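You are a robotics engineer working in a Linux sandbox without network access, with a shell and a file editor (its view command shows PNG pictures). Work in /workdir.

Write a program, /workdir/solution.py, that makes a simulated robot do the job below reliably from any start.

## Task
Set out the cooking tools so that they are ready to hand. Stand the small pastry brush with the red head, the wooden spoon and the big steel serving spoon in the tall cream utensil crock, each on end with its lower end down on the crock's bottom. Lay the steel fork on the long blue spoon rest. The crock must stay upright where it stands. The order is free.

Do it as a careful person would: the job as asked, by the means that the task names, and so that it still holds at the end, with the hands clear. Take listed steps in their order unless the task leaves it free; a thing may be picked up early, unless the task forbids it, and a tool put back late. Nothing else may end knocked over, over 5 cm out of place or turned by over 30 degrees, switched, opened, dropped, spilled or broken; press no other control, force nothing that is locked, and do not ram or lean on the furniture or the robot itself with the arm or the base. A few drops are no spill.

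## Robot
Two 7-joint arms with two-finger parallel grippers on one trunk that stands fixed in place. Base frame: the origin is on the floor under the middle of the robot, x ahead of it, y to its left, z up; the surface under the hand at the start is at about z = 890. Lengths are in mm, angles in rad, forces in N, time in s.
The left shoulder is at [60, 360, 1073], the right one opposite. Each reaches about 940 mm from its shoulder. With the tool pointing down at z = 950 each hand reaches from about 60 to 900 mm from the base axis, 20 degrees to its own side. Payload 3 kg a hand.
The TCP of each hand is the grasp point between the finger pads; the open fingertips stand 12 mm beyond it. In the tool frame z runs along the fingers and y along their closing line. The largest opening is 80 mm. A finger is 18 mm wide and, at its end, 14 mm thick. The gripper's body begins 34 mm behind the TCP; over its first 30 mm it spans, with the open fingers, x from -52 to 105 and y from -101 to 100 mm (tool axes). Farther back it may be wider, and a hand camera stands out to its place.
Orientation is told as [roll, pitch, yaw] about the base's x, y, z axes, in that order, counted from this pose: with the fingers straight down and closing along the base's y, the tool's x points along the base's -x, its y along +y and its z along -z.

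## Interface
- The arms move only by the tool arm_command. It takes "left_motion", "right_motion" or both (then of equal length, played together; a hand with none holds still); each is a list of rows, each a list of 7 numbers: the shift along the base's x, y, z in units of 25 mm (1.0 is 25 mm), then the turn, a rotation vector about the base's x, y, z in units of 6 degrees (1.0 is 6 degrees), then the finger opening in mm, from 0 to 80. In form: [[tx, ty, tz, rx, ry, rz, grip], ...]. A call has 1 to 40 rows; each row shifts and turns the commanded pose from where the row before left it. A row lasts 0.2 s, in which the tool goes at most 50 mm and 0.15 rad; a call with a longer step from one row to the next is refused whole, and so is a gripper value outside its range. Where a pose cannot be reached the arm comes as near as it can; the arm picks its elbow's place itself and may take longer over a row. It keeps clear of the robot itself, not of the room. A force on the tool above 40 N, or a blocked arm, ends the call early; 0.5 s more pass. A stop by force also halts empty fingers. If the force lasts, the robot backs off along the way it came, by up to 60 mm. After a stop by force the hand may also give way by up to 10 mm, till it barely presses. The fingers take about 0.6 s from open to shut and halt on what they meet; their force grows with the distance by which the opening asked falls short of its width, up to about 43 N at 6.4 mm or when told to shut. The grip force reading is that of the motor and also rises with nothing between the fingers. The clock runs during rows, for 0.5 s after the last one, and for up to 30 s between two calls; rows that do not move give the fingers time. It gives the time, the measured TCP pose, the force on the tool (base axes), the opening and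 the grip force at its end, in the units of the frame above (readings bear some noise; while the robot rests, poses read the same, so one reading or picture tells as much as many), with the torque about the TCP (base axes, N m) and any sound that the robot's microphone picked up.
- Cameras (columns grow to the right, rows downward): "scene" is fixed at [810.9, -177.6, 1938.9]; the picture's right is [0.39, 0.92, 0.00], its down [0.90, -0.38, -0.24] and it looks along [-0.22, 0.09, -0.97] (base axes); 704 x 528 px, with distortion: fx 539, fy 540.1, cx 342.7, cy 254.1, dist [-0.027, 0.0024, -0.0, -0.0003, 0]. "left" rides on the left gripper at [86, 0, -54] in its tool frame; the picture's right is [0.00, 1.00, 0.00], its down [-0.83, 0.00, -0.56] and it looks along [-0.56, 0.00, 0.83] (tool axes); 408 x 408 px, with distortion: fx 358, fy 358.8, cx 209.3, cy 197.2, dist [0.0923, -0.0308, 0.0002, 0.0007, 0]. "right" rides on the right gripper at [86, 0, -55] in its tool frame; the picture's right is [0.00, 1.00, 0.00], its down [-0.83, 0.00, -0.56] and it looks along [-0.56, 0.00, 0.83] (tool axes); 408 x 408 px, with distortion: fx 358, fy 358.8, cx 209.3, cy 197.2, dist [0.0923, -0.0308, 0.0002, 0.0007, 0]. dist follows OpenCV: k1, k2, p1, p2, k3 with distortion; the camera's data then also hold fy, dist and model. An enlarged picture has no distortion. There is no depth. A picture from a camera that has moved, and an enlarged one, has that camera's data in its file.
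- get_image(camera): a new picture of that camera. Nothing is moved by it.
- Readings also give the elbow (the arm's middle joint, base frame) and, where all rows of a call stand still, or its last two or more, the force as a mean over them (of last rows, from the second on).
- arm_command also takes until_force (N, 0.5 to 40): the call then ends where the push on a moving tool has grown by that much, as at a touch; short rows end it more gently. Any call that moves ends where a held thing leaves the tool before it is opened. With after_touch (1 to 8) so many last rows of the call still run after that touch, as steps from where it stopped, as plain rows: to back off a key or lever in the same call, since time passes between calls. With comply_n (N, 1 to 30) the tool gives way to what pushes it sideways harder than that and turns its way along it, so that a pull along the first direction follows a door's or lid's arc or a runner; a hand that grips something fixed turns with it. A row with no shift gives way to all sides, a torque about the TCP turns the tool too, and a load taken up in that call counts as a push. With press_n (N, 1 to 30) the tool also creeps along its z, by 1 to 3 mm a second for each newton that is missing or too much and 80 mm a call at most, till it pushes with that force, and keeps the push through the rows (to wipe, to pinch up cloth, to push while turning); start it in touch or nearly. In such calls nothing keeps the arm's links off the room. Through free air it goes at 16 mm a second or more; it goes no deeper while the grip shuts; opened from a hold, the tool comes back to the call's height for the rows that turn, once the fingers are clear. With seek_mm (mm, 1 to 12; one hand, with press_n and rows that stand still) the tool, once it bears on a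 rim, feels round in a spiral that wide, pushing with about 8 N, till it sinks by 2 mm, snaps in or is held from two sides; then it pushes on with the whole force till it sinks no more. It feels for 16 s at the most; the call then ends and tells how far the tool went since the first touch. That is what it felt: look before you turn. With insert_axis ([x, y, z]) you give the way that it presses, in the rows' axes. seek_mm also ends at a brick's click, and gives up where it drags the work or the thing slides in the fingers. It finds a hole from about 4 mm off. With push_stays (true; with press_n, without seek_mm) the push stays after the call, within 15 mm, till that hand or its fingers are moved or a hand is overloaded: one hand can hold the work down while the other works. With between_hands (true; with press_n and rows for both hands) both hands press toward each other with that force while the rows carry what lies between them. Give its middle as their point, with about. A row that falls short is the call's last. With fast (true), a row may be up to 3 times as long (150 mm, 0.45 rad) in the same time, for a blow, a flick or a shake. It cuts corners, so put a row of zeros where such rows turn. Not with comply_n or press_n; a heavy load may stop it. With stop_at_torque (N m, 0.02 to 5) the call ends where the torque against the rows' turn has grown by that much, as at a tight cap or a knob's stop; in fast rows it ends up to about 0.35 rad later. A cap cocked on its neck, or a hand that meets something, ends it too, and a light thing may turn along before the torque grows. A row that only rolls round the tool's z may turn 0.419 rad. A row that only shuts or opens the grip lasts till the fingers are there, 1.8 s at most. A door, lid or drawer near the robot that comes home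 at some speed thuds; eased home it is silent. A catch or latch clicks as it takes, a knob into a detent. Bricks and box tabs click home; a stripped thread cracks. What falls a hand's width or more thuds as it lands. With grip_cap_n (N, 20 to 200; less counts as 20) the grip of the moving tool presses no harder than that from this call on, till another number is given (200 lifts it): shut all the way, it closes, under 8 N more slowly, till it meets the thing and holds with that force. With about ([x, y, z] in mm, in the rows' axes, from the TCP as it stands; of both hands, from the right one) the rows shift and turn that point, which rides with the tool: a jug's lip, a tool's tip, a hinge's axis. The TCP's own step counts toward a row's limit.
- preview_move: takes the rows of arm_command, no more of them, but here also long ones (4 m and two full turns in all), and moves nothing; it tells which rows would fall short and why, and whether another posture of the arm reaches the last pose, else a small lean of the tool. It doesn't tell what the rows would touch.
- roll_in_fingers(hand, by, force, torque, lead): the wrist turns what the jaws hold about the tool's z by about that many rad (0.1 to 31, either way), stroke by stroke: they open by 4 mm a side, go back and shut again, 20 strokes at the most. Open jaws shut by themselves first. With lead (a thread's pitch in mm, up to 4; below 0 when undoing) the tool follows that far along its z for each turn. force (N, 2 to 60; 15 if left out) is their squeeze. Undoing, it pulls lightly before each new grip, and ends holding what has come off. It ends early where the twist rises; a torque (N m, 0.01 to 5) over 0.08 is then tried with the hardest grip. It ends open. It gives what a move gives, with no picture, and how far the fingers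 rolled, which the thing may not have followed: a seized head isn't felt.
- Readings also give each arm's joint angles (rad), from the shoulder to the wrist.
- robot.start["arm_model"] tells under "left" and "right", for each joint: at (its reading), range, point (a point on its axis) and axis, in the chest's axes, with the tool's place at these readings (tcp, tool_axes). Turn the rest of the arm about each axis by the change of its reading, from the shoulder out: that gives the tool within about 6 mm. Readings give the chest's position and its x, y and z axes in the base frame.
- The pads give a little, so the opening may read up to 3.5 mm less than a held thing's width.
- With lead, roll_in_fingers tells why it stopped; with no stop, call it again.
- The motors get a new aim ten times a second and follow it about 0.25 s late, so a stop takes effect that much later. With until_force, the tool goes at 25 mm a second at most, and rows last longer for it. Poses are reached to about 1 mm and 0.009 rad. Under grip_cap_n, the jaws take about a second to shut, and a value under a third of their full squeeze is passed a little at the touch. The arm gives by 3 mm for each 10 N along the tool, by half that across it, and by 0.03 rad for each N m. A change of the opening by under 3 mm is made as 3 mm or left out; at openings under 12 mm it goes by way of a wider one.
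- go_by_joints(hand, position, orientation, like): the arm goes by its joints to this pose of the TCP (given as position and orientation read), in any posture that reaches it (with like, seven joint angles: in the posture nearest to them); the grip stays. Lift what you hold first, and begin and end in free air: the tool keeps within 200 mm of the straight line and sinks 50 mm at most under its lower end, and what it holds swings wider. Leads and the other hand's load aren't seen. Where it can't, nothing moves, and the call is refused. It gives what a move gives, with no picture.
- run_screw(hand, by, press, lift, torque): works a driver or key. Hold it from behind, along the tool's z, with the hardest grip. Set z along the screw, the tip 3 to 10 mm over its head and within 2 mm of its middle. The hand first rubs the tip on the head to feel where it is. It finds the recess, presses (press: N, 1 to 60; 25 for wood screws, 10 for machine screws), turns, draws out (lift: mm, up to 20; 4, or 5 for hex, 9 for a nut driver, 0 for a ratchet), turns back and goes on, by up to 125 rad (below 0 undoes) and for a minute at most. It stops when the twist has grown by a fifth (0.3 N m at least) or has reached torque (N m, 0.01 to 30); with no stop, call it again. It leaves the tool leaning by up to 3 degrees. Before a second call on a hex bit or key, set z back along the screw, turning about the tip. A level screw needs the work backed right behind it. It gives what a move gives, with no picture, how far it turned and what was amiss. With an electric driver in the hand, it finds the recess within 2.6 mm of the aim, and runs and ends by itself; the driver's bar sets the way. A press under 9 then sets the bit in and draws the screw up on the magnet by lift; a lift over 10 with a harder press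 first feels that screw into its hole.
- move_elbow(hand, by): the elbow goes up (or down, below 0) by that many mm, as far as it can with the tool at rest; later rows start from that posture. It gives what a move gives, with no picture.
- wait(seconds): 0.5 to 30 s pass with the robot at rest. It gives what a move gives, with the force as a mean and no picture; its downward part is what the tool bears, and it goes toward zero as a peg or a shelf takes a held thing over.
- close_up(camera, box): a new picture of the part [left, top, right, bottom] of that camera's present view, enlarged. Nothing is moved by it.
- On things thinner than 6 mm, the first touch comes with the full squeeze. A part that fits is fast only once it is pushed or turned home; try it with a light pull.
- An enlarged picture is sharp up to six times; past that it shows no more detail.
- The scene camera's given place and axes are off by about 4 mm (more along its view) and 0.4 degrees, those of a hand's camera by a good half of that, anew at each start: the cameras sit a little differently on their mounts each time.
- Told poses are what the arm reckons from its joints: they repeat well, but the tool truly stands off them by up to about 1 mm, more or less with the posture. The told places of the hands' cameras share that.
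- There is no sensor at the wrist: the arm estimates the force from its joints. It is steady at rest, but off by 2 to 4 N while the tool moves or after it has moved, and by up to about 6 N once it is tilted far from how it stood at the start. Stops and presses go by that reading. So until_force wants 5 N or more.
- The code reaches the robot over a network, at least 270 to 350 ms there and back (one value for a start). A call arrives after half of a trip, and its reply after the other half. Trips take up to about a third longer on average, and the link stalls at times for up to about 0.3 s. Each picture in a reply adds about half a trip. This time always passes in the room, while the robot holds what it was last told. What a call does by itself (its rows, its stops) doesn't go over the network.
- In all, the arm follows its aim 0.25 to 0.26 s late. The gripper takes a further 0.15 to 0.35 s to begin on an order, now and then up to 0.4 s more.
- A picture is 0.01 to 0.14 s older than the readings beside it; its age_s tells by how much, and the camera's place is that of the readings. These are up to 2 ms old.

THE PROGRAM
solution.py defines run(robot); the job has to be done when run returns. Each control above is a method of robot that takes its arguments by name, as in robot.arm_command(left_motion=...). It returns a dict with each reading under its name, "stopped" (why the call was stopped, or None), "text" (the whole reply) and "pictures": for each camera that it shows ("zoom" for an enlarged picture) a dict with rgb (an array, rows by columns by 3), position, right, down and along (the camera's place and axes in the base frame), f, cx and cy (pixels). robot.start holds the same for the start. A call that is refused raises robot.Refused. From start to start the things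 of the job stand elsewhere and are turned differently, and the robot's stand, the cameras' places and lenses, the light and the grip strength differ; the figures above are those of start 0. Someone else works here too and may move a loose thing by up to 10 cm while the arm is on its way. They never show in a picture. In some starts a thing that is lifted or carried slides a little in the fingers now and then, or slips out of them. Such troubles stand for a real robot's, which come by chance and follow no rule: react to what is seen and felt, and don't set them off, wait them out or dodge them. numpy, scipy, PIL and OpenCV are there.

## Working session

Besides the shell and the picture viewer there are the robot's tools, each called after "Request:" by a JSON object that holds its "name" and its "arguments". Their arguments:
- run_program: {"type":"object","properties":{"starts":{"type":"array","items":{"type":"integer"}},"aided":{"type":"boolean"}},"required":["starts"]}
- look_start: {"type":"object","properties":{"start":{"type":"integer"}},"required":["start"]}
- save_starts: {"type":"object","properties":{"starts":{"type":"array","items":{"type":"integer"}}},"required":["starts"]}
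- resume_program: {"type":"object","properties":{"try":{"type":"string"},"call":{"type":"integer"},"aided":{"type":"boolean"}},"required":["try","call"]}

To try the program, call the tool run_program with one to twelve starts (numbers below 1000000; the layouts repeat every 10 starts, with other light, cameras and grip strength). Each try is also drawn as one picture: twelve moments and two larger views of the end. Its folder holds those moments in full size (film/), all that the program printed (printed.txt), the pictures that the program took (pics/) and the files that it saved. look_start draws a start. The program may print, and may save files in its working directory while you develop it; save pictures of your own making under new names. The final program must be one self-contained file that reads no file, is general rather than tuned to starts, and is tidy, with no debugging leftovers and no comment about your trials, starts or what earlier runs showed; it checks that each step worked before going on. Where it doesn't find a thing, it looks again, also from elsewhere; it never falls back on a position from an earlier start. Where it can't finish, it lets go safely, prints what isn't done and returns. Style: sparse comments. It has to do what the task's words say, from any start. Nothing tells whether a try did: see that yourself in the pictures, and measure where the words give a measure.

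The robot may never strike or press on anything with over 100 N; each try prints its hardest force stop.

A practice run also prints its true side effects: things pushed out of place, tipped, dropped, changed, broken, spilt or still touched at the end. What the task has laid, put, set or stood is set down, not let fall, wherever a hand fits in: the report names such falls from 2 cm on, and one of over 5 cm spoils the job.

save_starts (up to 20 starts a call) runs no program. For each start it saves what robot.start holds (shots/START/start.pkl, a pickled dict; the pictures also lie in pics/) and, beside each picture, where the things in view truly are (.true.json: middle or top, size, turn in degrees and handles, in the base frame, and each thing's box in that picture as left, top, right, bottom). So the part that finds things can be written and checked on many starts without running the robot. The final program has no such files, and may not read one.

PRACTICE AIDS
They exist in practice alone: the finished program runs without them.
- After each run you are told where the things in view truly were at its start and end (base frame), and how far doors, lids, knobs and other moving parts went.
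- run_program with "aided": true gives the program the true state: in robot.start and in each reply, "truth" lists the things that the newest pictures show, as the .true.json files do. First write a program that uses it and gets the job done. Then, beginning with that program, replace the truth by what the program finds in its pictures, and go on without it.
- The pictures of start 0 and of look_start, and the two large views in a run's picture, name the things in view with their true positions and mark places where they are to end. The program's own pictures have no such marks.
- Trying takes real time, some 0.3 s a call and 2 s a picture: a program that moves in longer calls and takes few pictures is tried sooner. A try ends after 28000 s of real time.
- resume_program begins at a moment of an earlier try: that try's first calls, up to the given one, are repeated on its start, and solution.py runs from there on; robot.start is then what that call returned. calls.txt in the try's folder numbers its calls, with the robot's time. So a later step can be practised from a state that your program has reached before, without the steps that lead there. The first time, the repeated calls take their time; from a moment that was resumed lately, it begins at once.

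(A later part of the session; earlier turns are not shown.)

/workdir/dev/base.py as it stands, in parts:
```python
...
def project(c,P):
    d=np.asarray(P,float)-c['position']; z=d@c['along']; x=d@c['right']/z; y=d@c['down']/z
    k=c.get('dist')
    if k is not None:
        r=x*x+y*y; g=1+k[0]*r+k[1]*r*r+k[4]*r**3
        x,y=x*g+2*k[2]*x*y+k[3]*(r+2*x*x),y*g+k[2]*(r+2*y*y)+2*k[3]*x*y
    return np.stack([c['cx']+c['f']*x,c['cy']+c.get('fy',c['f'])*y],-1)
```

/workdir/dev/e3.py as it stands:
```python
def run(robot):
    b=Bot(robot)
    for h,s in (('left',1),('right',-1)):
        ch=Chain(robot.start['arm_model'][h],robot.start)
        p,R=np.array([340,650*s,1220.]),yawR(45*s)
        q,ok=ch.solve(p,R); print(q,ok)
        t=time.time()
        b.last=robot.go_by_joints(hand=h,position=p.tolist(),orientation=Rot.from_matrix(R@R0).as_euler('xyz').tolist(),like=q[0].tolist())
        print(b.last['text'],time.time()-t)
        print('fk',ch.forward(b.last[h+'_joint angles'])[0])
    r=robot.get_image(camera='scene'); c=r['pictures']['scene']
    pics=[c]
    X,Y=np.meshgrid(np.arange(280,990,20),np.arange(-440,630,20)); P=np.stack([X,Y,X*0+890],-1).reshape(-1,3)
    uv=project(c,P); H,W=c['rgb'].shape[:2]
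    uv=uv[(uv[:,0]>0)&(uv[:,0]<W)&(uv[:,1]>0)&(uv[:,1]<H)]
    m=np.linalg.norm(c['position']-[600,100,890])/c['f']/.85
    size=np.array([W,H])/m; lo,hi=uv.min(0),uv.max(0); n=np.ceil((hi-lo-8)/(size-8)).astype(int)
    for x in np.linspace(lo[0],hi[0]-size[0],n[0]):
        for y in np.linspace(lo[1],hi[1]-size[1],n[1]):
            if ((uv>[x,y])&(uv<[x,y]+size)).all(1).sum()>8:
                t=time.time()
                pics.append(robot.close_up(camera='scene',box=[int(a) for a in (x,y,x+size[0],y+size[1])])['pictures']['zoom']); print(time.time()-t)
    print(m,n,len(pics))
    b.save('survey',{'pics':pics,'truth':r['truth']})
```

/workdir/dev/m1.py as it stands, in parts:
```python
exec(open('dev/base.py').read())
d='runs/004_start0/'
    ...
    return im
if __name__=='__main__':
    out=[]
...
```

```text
truly, at the end (base frame, mm): pastry brush middle [501.0, 78.0, 896.0], turned 18.0 degrees; crock top [720.0, -10.0, 900.0], turned -90.0 degrees; wooden spoon middle [500.0, -100.0, 898.0], turned 0.0 degrees; serving spoon middle [493.0, 248.0, 901.0], turned -25.0 degrees; fork middle [524.0, -259.0, 901.0], turned 164.0 degrees; spoon rest middle [800.0, -170.0, 904.0], turned -159.0 degrees
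[[-8.03248361e-01 -4.90027499e-01 -2.77869408e-05  2.17952529e+00
  -8.39737026e-05  1.45214133e+00 -1.76347002e-02]] [ True]
clock: 3.1
left_position: [340.9, 649.7, 1219.1]
left_orientation: [0.002, -0.002, 0.782]
left_wrist_force: [0.3, 1.2, 1.2]
left_moment: [-0.08, -0.05, 0.12]
left_grip_width: 80.0
left_gripper_force: 0.0
left_joint angles: [-0.785, -0.49, -0.01, 2.183, -0.007, 1.447, -0.012]
left_elbow: [6.1, 306.9, 1391.1]
right_position: [541.2, -232.2, 1189.5]
right_orientation: [0.0, 0.0, -0.002]
right_wrist_force: [0.3, -0.2, 1.0]
right_moment: [-0.04, 0.12, 0.18]
right_grip_width: 80.0
right_gripper_force: 0.0
right_joint angles: [0.117, -0.206, 0.129, 1.993, 0.028, 1.351, 0.239]
right_elbow: [73.8, -348.1, 1399.1]
chest position: [0.0, -0.1, 1072.9]
chest axes: [[1.0, 0.0, 0.0], [0.0, 1.0, 0.0], [0.0, 0.0, 1.0]] 3.0790855884552
fk [[ 341.61583734  649.10544073 1218.7654208 ]]
[[-8.02425976e-01 -4.90278063e-01  9.95534885e-05  2.17962660e+00
  -3.45453582e-05  1.45221291e+00 -1.71703456e-02]] [ True]
clock: 6.3
left_position: [340.8, 649.8, 1219.2]
left_orientation: [0.002, -0.002, 0.784]
left_wrist_force: [0.2, 0.5, 0.6]
left_moment: [-0.1, -0.13, 0.01]
left_grip_width: 80.0
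left_gripper_force: 0.0
left_joint angles: [-0.785, -0.49, -0.01, 2.182, -0.007, 1.449, -0.012]
left_elbow: [6.1, 306.9, 1391.1]
right_position: [340.5, -649.5, 1220.2]
right_orientation: [0.0, 0.0, -0.785]
right_wrist_force: [0.6, -0.3, 0.2]
right_moment: [-0.06, 0.14, 0.17]
right_grip_width: 80.0
right_gripper_force: 0.0
right_joint angles: [-0.78, -0.49, -0.016, 2.18, -0.009, 1.452, -0.009]
right_elbow: [5.2, -307.9, 1390.9]
chest position: [0.0, -0.1, 1072.9]
chest axes: [[1.0, 0.0, 0.0], [0.0, 1.0, 0.0], [0.0, 0.0, 1.0]] 3.566293716430664
fk [[ 340.3528446  -649.71490879 1219.69708333]]
1.3573038578033447
1.4703285694122314
1.2212543487548828
1.4992072582244873
1.7307464554848537 [2 2] 5

start 7: the program ran to its end; ended at 11 s after 12 calls; force stops 0; side effects: none; picture: runs/005_start7/film.png
truly, at the start (base frame, mm): pastry brush middle [383.0, 73.0, 896.0], turned 108.0 degrees; crock top [837.0, -53.0, 900.0], turned 179.0 degrees; wooden spoon middle [569.0, -82.0, 898.0], turned 90.0 degrees; serving spoon middle [390.0, 355.0, 901.0], turned 69.0 degrees; fork middle [426.0, -194.0, 901.0], turned 25.0 degrees; spoon rest middle [769.0, -203.0, 904.0], turned -173.0 degrees; courgette slice middle [726.0, 344.0, 906.0], turned -90.0 degrees; courgette slice middle [722.0, 357.0, 905.0], turned -90.0 degrees; courgette slice middle [719.0, 371.0, 905.0], turned -90.0 degrees; courgette slice middle [725.0, 275.0, 902.0], turned -90.0 degrees; courgette slice middle [715.0, 385.0, 902.0], turned -90.0 degrees; courgette slice middle [732.0, 262.0, 906.0], turned -90.0 degrees; courgette slice middle [739.0, 250.0, 906.0], turned -90.0 degrees; courgette slice middle [745.0, 237.0, 906.0], turned -90.0 degrees; plastic board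 middle [750.0, 290.0, 895.0], turned -88.0 degrees; courgette slice middle [791.0, 307.0, 906.0], turned -89.0 degrees
truly, at the end (base frame, mm): pastry brush middle [383.0, 73.0, 896.0], turned 108.0 degrees; crock top [837.0, -53.0, 900.0], turned 179.0 degrees; wooden spoon middle [569.0, -82.0, 898.0], turned 90.0 degrees; serving spoon middle [390.0, 355.0, 901.0], turned 69.0 degrees; fork middle [426.0, -194.0, 901.0], turned 25.0 degrees; spoon rest middle [769.0, -203.0, 904.0], turned -173.0 degrees
[[-8.03170444e-01 -4.89874101e-01 -3.10345303e-05  2.18000759e+00
   3.36848505e-05  1.45146266e+00 -1.75633153e-02]] [ True]
clock: 2.4
left_position: [339.9, 650.1, 1220.4]
left_orientation: [-0.002, -0.005, 0.784]
left_wrist_force: [-0.7, 0.2, 0.9]
left_moment: [0.01, -0.05, 0.16]
left_grip_width: 80.1
left_gripper_force: 0.1
left_joint angles: [-0.785, -0.492, -0.016, 2.182, -0.005, 1.447, -0.014]
left_elbow: [5.1, 307.2, 1390.0]
right_position: [496.7, -240.3, 1218.9]
right_orientation: [0.0, 0.0, 0.0]
right_wrist_force: [-1.1, -0.2, -0.8]
right_moment: [0.06, -0.27, -0.01]
right_grip_width: 80.1
right_gripper_force: 0.0
right_joint angles: [0.159, -0.34, 0.093, 2.051, 0.031, 1.429, 0.241]
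right_elbow: [30.9, -357.0, 1397.9]
chest position: [-0.1, -0.1, 1073.2]
chest axes: [[1.0, 0.0001, 0.0], [-0.0001, 1.0, 0.0], [0.0, 0.0, 1.0]] 3.4141182899475098
fk [[ 339.8835293   650.50700516 1220.26557861]]
[[-8.02211242e-01 -4.90192055e-01  7.33604677e-05  2.18041222e+00
  -6.42602480e-05  1.45138467e+00 -1.68897238e-02]] [ True]
clock: 5.2
left_position: [340.0, 650.0, 1220.5]
left_orientation: [-0.002, -0.003, 0.782]
left_wrist_force: [-0.3, -1.2, 1.4]
left_moment: [0.28, -0.03, 0.06]
left_grip_width: 80.1
left_gripper_force: 0.1
left_joint angles: [-0.784, -0.492, -0.016, 2.182, -0.007, 1.449, -0.016]
left_elbow: [5.1, 307.2, 1390.0]
right_position: [339.9, -650.6, 1219.9]
right_orientation: [0.003, 0.0, -0.782]
right_wrist_force: [0.0, 0.7, -1.7]
right_moment: [0.02, -0.01, 0.21]
right_grip_width: 80.1
right_gripper_force: 0.1
right_joint angles: [-0.785, -0.489, -0.016, 2.18, -0.003, 1.45, -0.017]
right_elbow: [4.9, -307.2, 1391.0]
chest position: [-0.1, -0.2, 1073.2]
chest axes: [[1.0, -0.0001, -0.0001], [0.0001, 1.0, 0.0001], [0.0001, -0.0001, 1.0]] 2.8804879188537598
fk [[ 340.04713636 -650.71011225 1219.80934777]]
1.194368600845337
1.1637368202209473
1.340759515762329
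1.2907414436340332
1.2548775672912598
1.3768987655639648
1.2275314331054688
1.3868098258972168
1.4544923305511475
2.475214945071972 [3 3] 10

start 8: the program ran to its end; ended at 10 s after 12 calls; force stops 0; side effects: none; picture: runs/005_start8/film.png
truly, at the start (base frame, mm): pastry brush middle [501.0, 84.0, 896.0], turned -103.0 degrees; crock top [825.0, -43.0, 900.0], turned 123.0 degrees; wooden spoon middle [550.0, -100.0, 898.0], turned 0.0 degrees; serving spoon middle [501.0, 282.0, 901.0], turned 16.0 degrees; fork middle [501.0, -274.0, 901.0], turned 20.0 degrees; spoon rest middle [813.0, -244.0, 904.0], turned 87.0 degrees; courgette slice middle [775.0, 225.0, 902.0], turned -90.0 degrees; courgette slice middle [782.0, 213.0, 906.0], turned -90.0 degrees; courgette slice middle [776.0, 294.0, 906.0], turned -90.0 degrees; courgette slice middle [772.0, 308.0, 905.0], turned -90.0 degrees; courgette slice middle [789.0, 200.0, 906.0], turned -90.0 degrees; courgette slice middle [768.0, 321.0, 905.0], turned -90.0 degrees; courgette slice middle [765.0, 335.0, 902.0], turned -90.0 degrees; courgette slice middle [795.0, 187.0, 906.0], turned -90.0 degrees; plastic board middle [800.0, 240.0, 895.0], turned -88.0 degrees; courgette slice middle [841.0, 257.0, 906.0], turned -89.0 degrees
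truly, at the end (base frame, mm): pastry brush middle [501.0, 84.0, 896.0], turned -103.0 degrees; crock top [825.0, -43.0, 900.0], turned 123.0 degrees; wooden spoon middle [550.0, -100.0, 898.0], turned 0.0 degrees; serving spoon middle [501.0, 282.0, 901.0], turned 16.0 degrees; fork middle [501.0, -274.0, 901.0], turned 20.0 degrees; spoon rest middle [813.0, -244.0, 904.0], turned 87.0 degrees; whisk middle [520.0, 900.0, 917.0], turned 0.0 degrees
[[-8.02866576e-01 -4.90492854e-01  2.73739071e-05  2.17996338e+00
  -9.55199981e-05  1.45205821e+00 -1.73610734e-02]] [ True]
clock: 3.2
left_position: [340.8, 649.8, 1220.0]
left_orientation: [0.0, 0.002, 0.782]
left_wrist_force: [0.4, 0.7, 0.7]
left_moment: [-0.05, -0.04, -0.19]
left_grip_width: 80.0
left_gripper_force: 0.1
left_joint angles: [-0.787, -0.487, -0.01, 2.176, -0.005, 1.454, -0.014]
left_elbow: [6.0, 306.9, 1390.9]
right_position: [533.3, -342.8, 1114.9]
right_orientation: [0.0, 0.0, 0.0]
right_wrist_force: [0.6, 2.0, 0.2]
right_moment: [-0.2, -0.01, -0.11]
right_grip_width: 80.0
right_gripper_force: 0.0
right_joint angles: [0.045, -0.253, -0.009, 2.236, -0.002, 1.159, 0.038]
right_elbow: [61.2, -361.0, 1399.9]
chest position: [0.1, 0.1, 1072.9]
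chest axes: [[1.0, 0.0, 0.0], [0.0, 1.0, 0.0], [0.0, 0.0, 1.0]] 3.167480945587158
fk [[ 341.39940328  649.75175816 1220.30678432]]
[[-8.03282528e-01 -4.90010813e-01 -2.76154257e-05  2.17957731e+00
   5.85481295e-06  1.45208162e+00 -1.78666486e-02]] [ True]
clock: 5.7
left_position: [340.7, 649.6, 1220.0]
left_orientation: [0.0, 0.002, 0.782]
left_wrist_force: [0.9, 0.4, 0.4]
left_moment: [0.0, 0.04, -0.24]
left_grip_width: 80.0
left_gripper_force: 0.1
left_joint angles: [-0.787, -0.489, -0.012, 2.178, -0.005, 1.454, -0.014]
left_elbow: [6.0, 306.9, 1390.9]
right_position: [339.2, -650.2, 1220.2]
right_orientation: [0.003, -0.002, -0.785]
right_wrist_force: [0.5, -0.1, -1.1]
right_moment: [0.11, 0.04, 0.04]
right_grip_width: 80.0
right_gripper_force: 0.1
right_joint angles: [-0.785, -0.492, -0.017, 2.18, -0.005, 1.452, -0.014]
right_elbow: [4.9, -307.1, 1391.0]
chest position: [0.1, 0.1, 1072.9]
chest axes: [[1.0, -0.0001, 0.0], [0.0001, 1.0, 0.0], [0.0, 0.0, 1.0]] 2.6399433612823486
fk [[ 339.1765987  -650.32946591 1220.57140937]]
1.3456566333770752
1.2953968048095703
1.2260446548461914
1.2534220218658447
1.4965415000915527
1.3898682594299316
1.3244123458862305
1.2804358005523682
1.2543938159942627
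2.6469996184548275 [3 3] 10

start 9: the program ran to its end; ended at 8 s after 9 calls; force stops 0; side effects: none; picture: runs/005_start9/film.png
truly, at the start (base frame, mm): pastry brush middle [633.0, 155.0, 896.0], turned -77.0 degrees; crock top [790.0, 95.0, 900.0], turned -14.0 degrees; wooden spoon middle [610.0, -106.0, 898.0], turned -5.0 degrees; serving spoon middle [480.0, 219.0, 901.0], turned -121.0 degrees; fork middle [544.0, -185.0, 901.0], turned 172.0 degrees; spoon rest middle [877.0, -58.0, 904.0], turned -5.0 degrees; courgette slice middle [782.0, 312.0, 906.0], turned -90.0 degrees; courgette slice middle [789.0, 300.0, 906.0], turned -90.0 degrees; utensil crock middle [790.0, 95.0, 970.0], turned -14.0 degrees; courgette slice middle [775.0, 325.0, 902.0], turned -90.0 degrees; courgette slice middle [796.0, 287.0, 906.0], turned -90.0 degrees; courgette slice middle [776.0, 394.0, 906.0], turned -90.0 degrees; plastic board middle [800.0, 340.0, 895.0], turned -88.0 degrees; courgette slice middle [772.0, 407.0, 905.0], turned -90.0 degrees; courgette slice middle [769.0, 421.0, 905.0], turned -90.0 degrees; courgette slice middle [765.0, 435.0, 902.0], turned -90.0 degrees
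truly, at the end (base frame, mm): pastry brush middle [633.0, 155.0, 896.0], turned -77.0 degrees; crock top [790.0, 95.0, 900.0], turned -14.0 degrees; wooden spoon middle [610.0, -106.0, 898.0], turned -5.0 degrees; serving spoon middle [480.0, 219.0, 901.0], turned -121.0 degrees; fork middle [544.0, -185.0, 901.0], turned 172.0 degrees; spoon rest middle [877.0, -58.0, 904.0], turned -5.0 degrees
[[-8.03301815e-01 -4.90235739e-01 -1.84018420e-05  2.17977290e+00
  -1.23216561e-04  1.45204274e+00 -1.77610529e-02]] [ True]
clock: 2.3
left_position: [339.1, 650.6, 1220.0]
left_orientation: [0.002, 0.0, 0.786]
left_wrist_force: [0.2, -1.8, 0.7]
left_moment: [0.29, 0.14, -0.24]
left_grip_width: 79.9
left_gripper_force: 0.0
left_joint angles: [-0.787, -0.492, -0.012, 2.182, -0.007, 1.452, -0.012]
left_elbow: [5.1, 306.9, 1390.9]
right_position: [492.8, -232.5, 1158.9]
right_orientation: [0.002, 0.0, 0.0]
right_wrist_force: [0.2, 0.9, 0.3]
right_moment: [-0.07, 0.03, 0.02]
right_grip_width: 79.9
right_gripper_force: 0.2
right_joint angles: [0.108, -0.347, 0.155, 2.208, 0.056, 1.278, 0.237]
right_elbow: [27.9, -351.0, 1398.0]
chest position: [-0.1, 0.1, 1073.0]
chest axes: [[1.0, 0.0002, 0.0], [-0.0002, 1.0, -0.0001], [0.0, 0.0001, 1.0]] 2.179166316986084
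fk [[ 339.6702097   649.45736353 1219.62985768]]
[[-8.02553939e-01 -4.90076042e-01  7.61749710e-05  2.17963906e+00
   5.81656256e-05  1.45190976e+00 -1.72699442e-02]] [ True]
clock: 4.9
left_position: [339.9, 649.7, 1219.9]
left_orientation: [0.002, -0.002, 0.786]
left_wrist_force: [0.4, 0.7, -0.3]
left_moment: [0.03, 0.03, -0.3]
left_grip_width: 79.9
left_gripper_force: 0.1
left_joint angles: [-0.785, -0.492, -0.012, 2.182, -0.007, 1.45, -0.01]
left_elbow: [5.1, 306.9, 1390.9]
right_position: [339.4, -650.3, 1219.6]
right_orientation: [0.002, 0.002, -0.788]
right_wrist_force: [0.4, -0.2, 0.9]
right_moment: [0.1, 0.0, 0.11]
right_grip_width: 79.9
right_gripper_force: 0.1
right_joint angles: [-0.785, -0.49, -0.016, 2.18, -0.005, 1.452, -0.01]
right_elbow: [5.0, -307.0, 1391.2]
chest position: [-0.0, -0.0, 1073.0]
chest axes: [[1.0, -0.0001, 0.0], [0.0001, 1.0, 0.0], [0.0, 0.0, 1.0]] 2.636868715286255
fk [[ 339.42886815 -650.47333068 1219.75773917]]
1.473107099533081
1.4535844326019287
1.44132399559021
1.8087341785430908
1.6214706897735596
1.4318547248840332
2.355627772182387 [2 3] 7

start 11: the program ran to its end; ended at 10 s after 12 calls; force stops 0; side effects: none; picture: runs/005_start11/film.png
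truly, at the start (base frame, mm): pastry brush middle [420.0, 253.0, 896.0], turned 102.0 degrees; crock top [884.0, -9.0, 900.0], turned -116.0 degrees; wooden spoon middle [487.0, 25.0, 898.0], turned -179.0 degrees; serving spoon middle [576.0, 225.0, 901.0], turned -82.0 degrees; fork middle [474.0, -183.0, 901.0], turned -135.0 degrees; spoon rest middle [677.0, -114.0, 904.0], turned -142.0 degrees; courgette slice middle [775.0, 275.0, 902.0], turned -90.0 degrees; courgette slice middle [782.0, 263.0, 906.0], turned -90.0 degrees; courgette slice middle [776.0, 344.0, 906.0], turned -90.0 degrees; courgette slice middle [772.0, 358.0, 905.0], turned -90.0 degrees; courgette slice middle [768.0, 371.0, 905.0], turned -90.0 degrees; courgette slice middle [789.0, 250.0, 906.0], turned -90.0 degrees; courgette slice middle [765.0, 385.0, 902.0], turned -90.0 degrees; courgette slice middle [795.0, 237.0, 906.0], turned -90.0 degrees; plastic board middle [800.0, 290.0, 895.0], turned -88.0 degrees; courgette slice middle [841.0, 307.0, 906.0], turned -89.0 degrees
truly, at the end (base frame, mm): pastry brush middle [420.0, 253.0, 896.0], turned 102.0 degrees; crock top [884.0, -9.0, 900.0], turned -116.0 degrees; wooden spoon middle [487.0, 25.0, 898.0], turned -179.0 degrees; serving spoon middle [576.0, 225.0, 901.0], turned -82.0 degrees; fork middle [474.0, -183.0, 901.0], turned -135.0 degrees; spoon rest middle [677.0, -114.0, 904.0], turned -142.0 degrees
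[[-8.02708396e-01 -4.90357691e-01  5.35024481e-05  2.18041947e+00
  -3.53632487e-05  1.45147794e+00 -1.73027261e-02]] [ True]
clock: 2.3
left_position: [339.6, 649.7, 1220.0]
left_orientation: [-0.002, 0.004, 0.787]
left_wrist_force: [1.3, 0.4, 1.8]
left_moment: [-0.05, -0.08, 0.05]
left_grip_width: 80.0
left_gripper_force: 0.1
left_joint angles: [-0.789, -0.489, -0.012, 2.178, -0.003, 1.456, -0.012]
left_elbow: [6.1, 307.0, 1391.0]
right_position: [487.3, -170.7, 1198.0]
right_orientation: [0.002, 0.002, -0.002]
right_wrist_force: [-0.3, -0.4, 0.6]
right_moment: [0.01, -0.13, -0.01]
right_grip_width: 80.0
right_gripper_force: 0.1
right_joint angles: [0.215, -0.302, 0.175, 2.063, 0.056, 1.375, 0.372]
right_elbow: [40.9, -349.0, 1399.0]
chest position: [-0.1, 0.1, 1073.1]
chest axes: [[1.0, 0.0002, 0.0], [-0.0002, 1.0, 0.0], [0.0, 0.0, 1.0]] 2.3192901611328125
fk [[ 339.65182472  649.89530081 1220.19825816]]
[[-8.03011595e-01 -4.89764373e-01  1.21157312e-05  2.17980772e+00
  -4.80052164e-05  1.45158194e+00 -1.76474057e-02]] [ True]
clock: 5.1
left_position: [339.8, 649.9, 1219.9]
left_orientation: [0.0, 0.003, 0.786]
left_wrist_force: [-0.9, 2.0, 1.4]
left_moment: [-0.32, -0.31, 0.08]
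left_grip_width: 80.0
left_gripper_force: 0.1
left_joint angles: [-0.787, -0.487, -0.012, 2.176, -0.005, 1.456, -0.012]
left_elbow: [6.1, 307.0, 1391.0]
right_position: [339.2, -650.4, 1220.2]
right_orientation: [0.003, 0.002, -0.783]
right_wrist_force: [-0.9, -0.9, 1.1]
right_moment: [0.08, -0.2, -0.06]
right_grip_width: 80.0
right_gripper_force: 0.2
right_joint angles: [-0.784, -0.49, -0.017, 2.18, -0.003, 1.454, -0.016]
right_elbow: [4.9, -307.1, 1391.1]
chest position: [-0.0, 0.1, 1073.1]
chest axes: [[1.0, -0.0001, 0.0], [0.0001, 1.0, 0.0], [0.0, 0.0, 1.0]] 2.875619411468506
fk [[ 339.51259634 -649.6978968  1219.75813586]]
1.4794354438781738
1.4765288829803467
1.6055934429168701
1.5192992687225342
1.467374563217163
1.317483901977539
1.7611489295959473
1.3723080158233643
1.3125834465026855
2.4658483073148965 [3 3] 10

start 14: the program ran to its end; ended at 8 s after 7 calls; force stops 0; side effects: none; picture: runs/005_start14/film.png
truly, at the start (base frame, mm): pastry brush middle [414.0, 158.0, 896.0], turned -139.0 degrees; wooden spoon middle [567.0, -42.0, 898.0], turned 178.0 degrees; serving spoon middle [384.0, 393.0, 901.0], turned 109.0 degrees; fork middle [510.0, -184.0, 901.0], turned 177.0 degrees; spoon rest middle [758.0, -165.0, 904.0], turned -159.0 degrees; utensil crock middle [808.0, 18.0, 970.0], turned 30.0 degrees; courgette slice middle [725.0, 325.0, 902.0], turned -90.0 degrees; courgette slice middle [732.0, 312.0, 906.0], turned -90.0 degrees; courgette slice middle [739.0, 300.0, 906.0], turned -90.0 degrees; courgette slice middle [746.0, 287.0, 906.0], turned -90.0 degrees; courgette slice middle [726.0, 394.0, 906.0], turned -90.0 degrees; courgette slice middle [722.0, 407.0, 905.0], turned -90.0 degrees; courgette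 slice middle [719.0, 421.0, 905.0], turned -90.0 degrees; courgette slice middle [715.0, 435.0, 902.0], turned -90.0 degrees; plastic board middle [750.0, 340.0, 895.0], turned -88.0 degrees; courgette slice middle [791.0, 357.0, 906.0], turned -89.0 degrees
truly, at the end (base frame, mm): pastry brush middle [414.0, 158.0, 896.0], turned -139.0 degrees; wooden spoon middle [567.0, -42.0, 898.0], turned 178.0 degrees; serving spoon middle [384.0, 393.0, 901.0], turned 109.0 degrees; fork middle [510.0, -184.0, 901.0], turned 177.0 degrees; spoon rest middle [758.0, -165.0, 904.0], turned -159.0 degrees; courgette slice middle [672.0, 671.0, 932.0], turned 167.0 degrees
[[-8.03342351e-01 -4.90589434e-01  1.80428134e-05  2.18000091e+00
   8.39839820e-06  1.45215367e+00 -1.78497218e-02]] [ True]
clock: 2.5
left_position: [340.2, 649.8, 1219.7]
left_orientation: [0.003, 0.0, 0.787]
left_wrist_force: [1.4, -0.8, -0.2]
left_moment: [0.17, 0.13, 0.08]
left_grip_width: 79.9
left_gripper_force: 0.2
left_joint angles: [-0.785, -0.49, -0.012, 2.182, -0.009, 1.452, -0.009]
left_elbow: [5.0, 307.0, 1390.9]
right_position: [589.2, -234.1, 1154.8]
right_orientation: [0.002, -0.001, 0.0]
right_wrist_force: [0.4, -0.5, -0.1]
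right_moment: [0.0, -0.12, -0.05]
right_grip_width: 79.9
right_gripper_force: 0.0
right_joint angles: [0.141, -0.058, 0.089, 1.922, 0.007, 1.276, 0.23]
right_elbow: [122.1, -344.1, 1393.1]
chest position: [0.1, 0.0, 1072.9]
chest axes: [[1.0, 0.0001, 0.0], [-0.0001, 1.0, 0.0], [0.0, 0.0, 1.0]] 2.570204496383667
fk [[ 340.23864158  649.47785137 1218.80250801]]
[[-8.02876419e-01 -4.90129787e-01  1.82861358e-05  2.17950152e+00
  -1.01248299e-05  1.45228569e+00 -1.75339387e-02]] [ True]
clock: 5.2
left_position: [340.1, 649.9, 1219.7]
left_orientation: [0.003, 0.0, 0.785]
left_wrist_force: [1.5, -0.3, -1.6]
left_moment: [0.08, 0.14, 0.02]
left_grip_width: 79.9
left_gripper_force: 0.1
left_joint angles: [-0.785, -0.49, -0.012, 2.182, -0.01, 1.452, -0.01]
left_elbow: [5.0, 307.0, 1390.9]
right_position: [339.7, -650.5, 1220.5]
right_orientation: [0.004, 0.002, -0.782]
right_wrist_force: [1.4, -0.3, 0.5]
right_moment: [-0.09, -0.04, -0.08]
right_grip_width: 79.9
right_gripper_force: 0.1
right_joint angles: [-0.78, -0.489, -0.019, 2.178, -0.005, 1.454, -0.014]
right_elbow: [5.1, -307.8, 1391.1]
chest position: [0.1, 0.0, 1072.9]
chest axes: [[1.0, -0.0001, 0.0], [0.0001, 1.0, 0.0], [0.0, 0.0, 1.0]] 2.8560683727264404
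fk [[ 340.17789082 -649.94619116 1220.07066039]]
1.4841232299804688
1.424370288848877
1.29964017868042
1.3696551322937012
2.496604579580448 [2 2] 5
```

```bash
cd /workdir
cat > dev/m2.py <<'EOF'
exec(open('dev/base.py').read())
def ortho(pics,P):
    out=np.zeros(P.shape[:2]+(3,),np.uint8)
    for c in pics:
        uv=project(c,P).astype(np.float32); H,W=c['rgb'].shape[:2]
        ok=(uv[...,0]>=0)&(uv[...,0]<=W-1)&(uv[...,1]>=0)&(uv[...,1]<=H-1)
        out[ok]=cv2.remap(c['rgb'],uv[...,0],uv[...,1],cv2.INTER_CUBIC)[ok]
    return out
if __name__=='__main__':
    ims=[]
    for s in [0,1,2,3,4,5,6,7,8,9,11,14]:
        d=pickle.load(open(f'runs/005_start{s}/survey.pkl','rb'))
        Y,X=np.meshgrid(np.arange(640,-460,-1.),np.arange(1000,260,-1.)); P=np.stack([X,Y,X*0+898],-1)
        im=ortho(d['pics'],P); cv2.putText(im,str(s),(10,50),0,2,(255,255,0),3); ims.append(cv2.resize(im,None,fx=.55,fy=.55,interpolation=cv2.INTER_AREA))
    cv2.imwrite('v/a.png',np.vstack([np.hstack(ims[i:i+3]) for i in range(0,12,3)])[...,::-1])
    rows=[]
    for name,z in (('pastry brush',897),('wooden spoon',900),('serving spoon',905),('fork',898),('spoon rest',908)):
        r=[]
        for f in (f'runs/003_start0/z_{name.replace(" ","_")}.pkl',):
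            d=pickle.load(open(f,'rb')); t=[x for x in pickle.load(open('runs/003_start0/scene.pkl','rb'))['truth'] if x['name']==name][0]
            a=np.radians(t['yaw']); u=np.array([np.cos(a),np.sin(a),0]); v=np.array([np.sin(a),-np.cos(a),0]); c=np.array(t['centre']); c[2]=z
            hw=60 if 'rest' in name else 40
            S,T=np.meshgrid(np.arange(-160,160,.2),np.arange(-hw,hw,.2))
            im=ortho([d['pictures']['zoom']],c+S[...,None]*u+T[...,None]*v)
            ov=im.copy(); ov[::50]=(0,255,255); ov[:,::50]=(0,255,255); ov[:,50::250]=(255,255,0)
            r.append(cv2.addWeighted(im,.75,ov,.25,0))
        rows.append(np.hstack(r))
    cv2.imwrite('v/b.png',np.vstack(rows)[...,::-1])
EOF
python3 dev/m2.py
```

```text
(no output)
```

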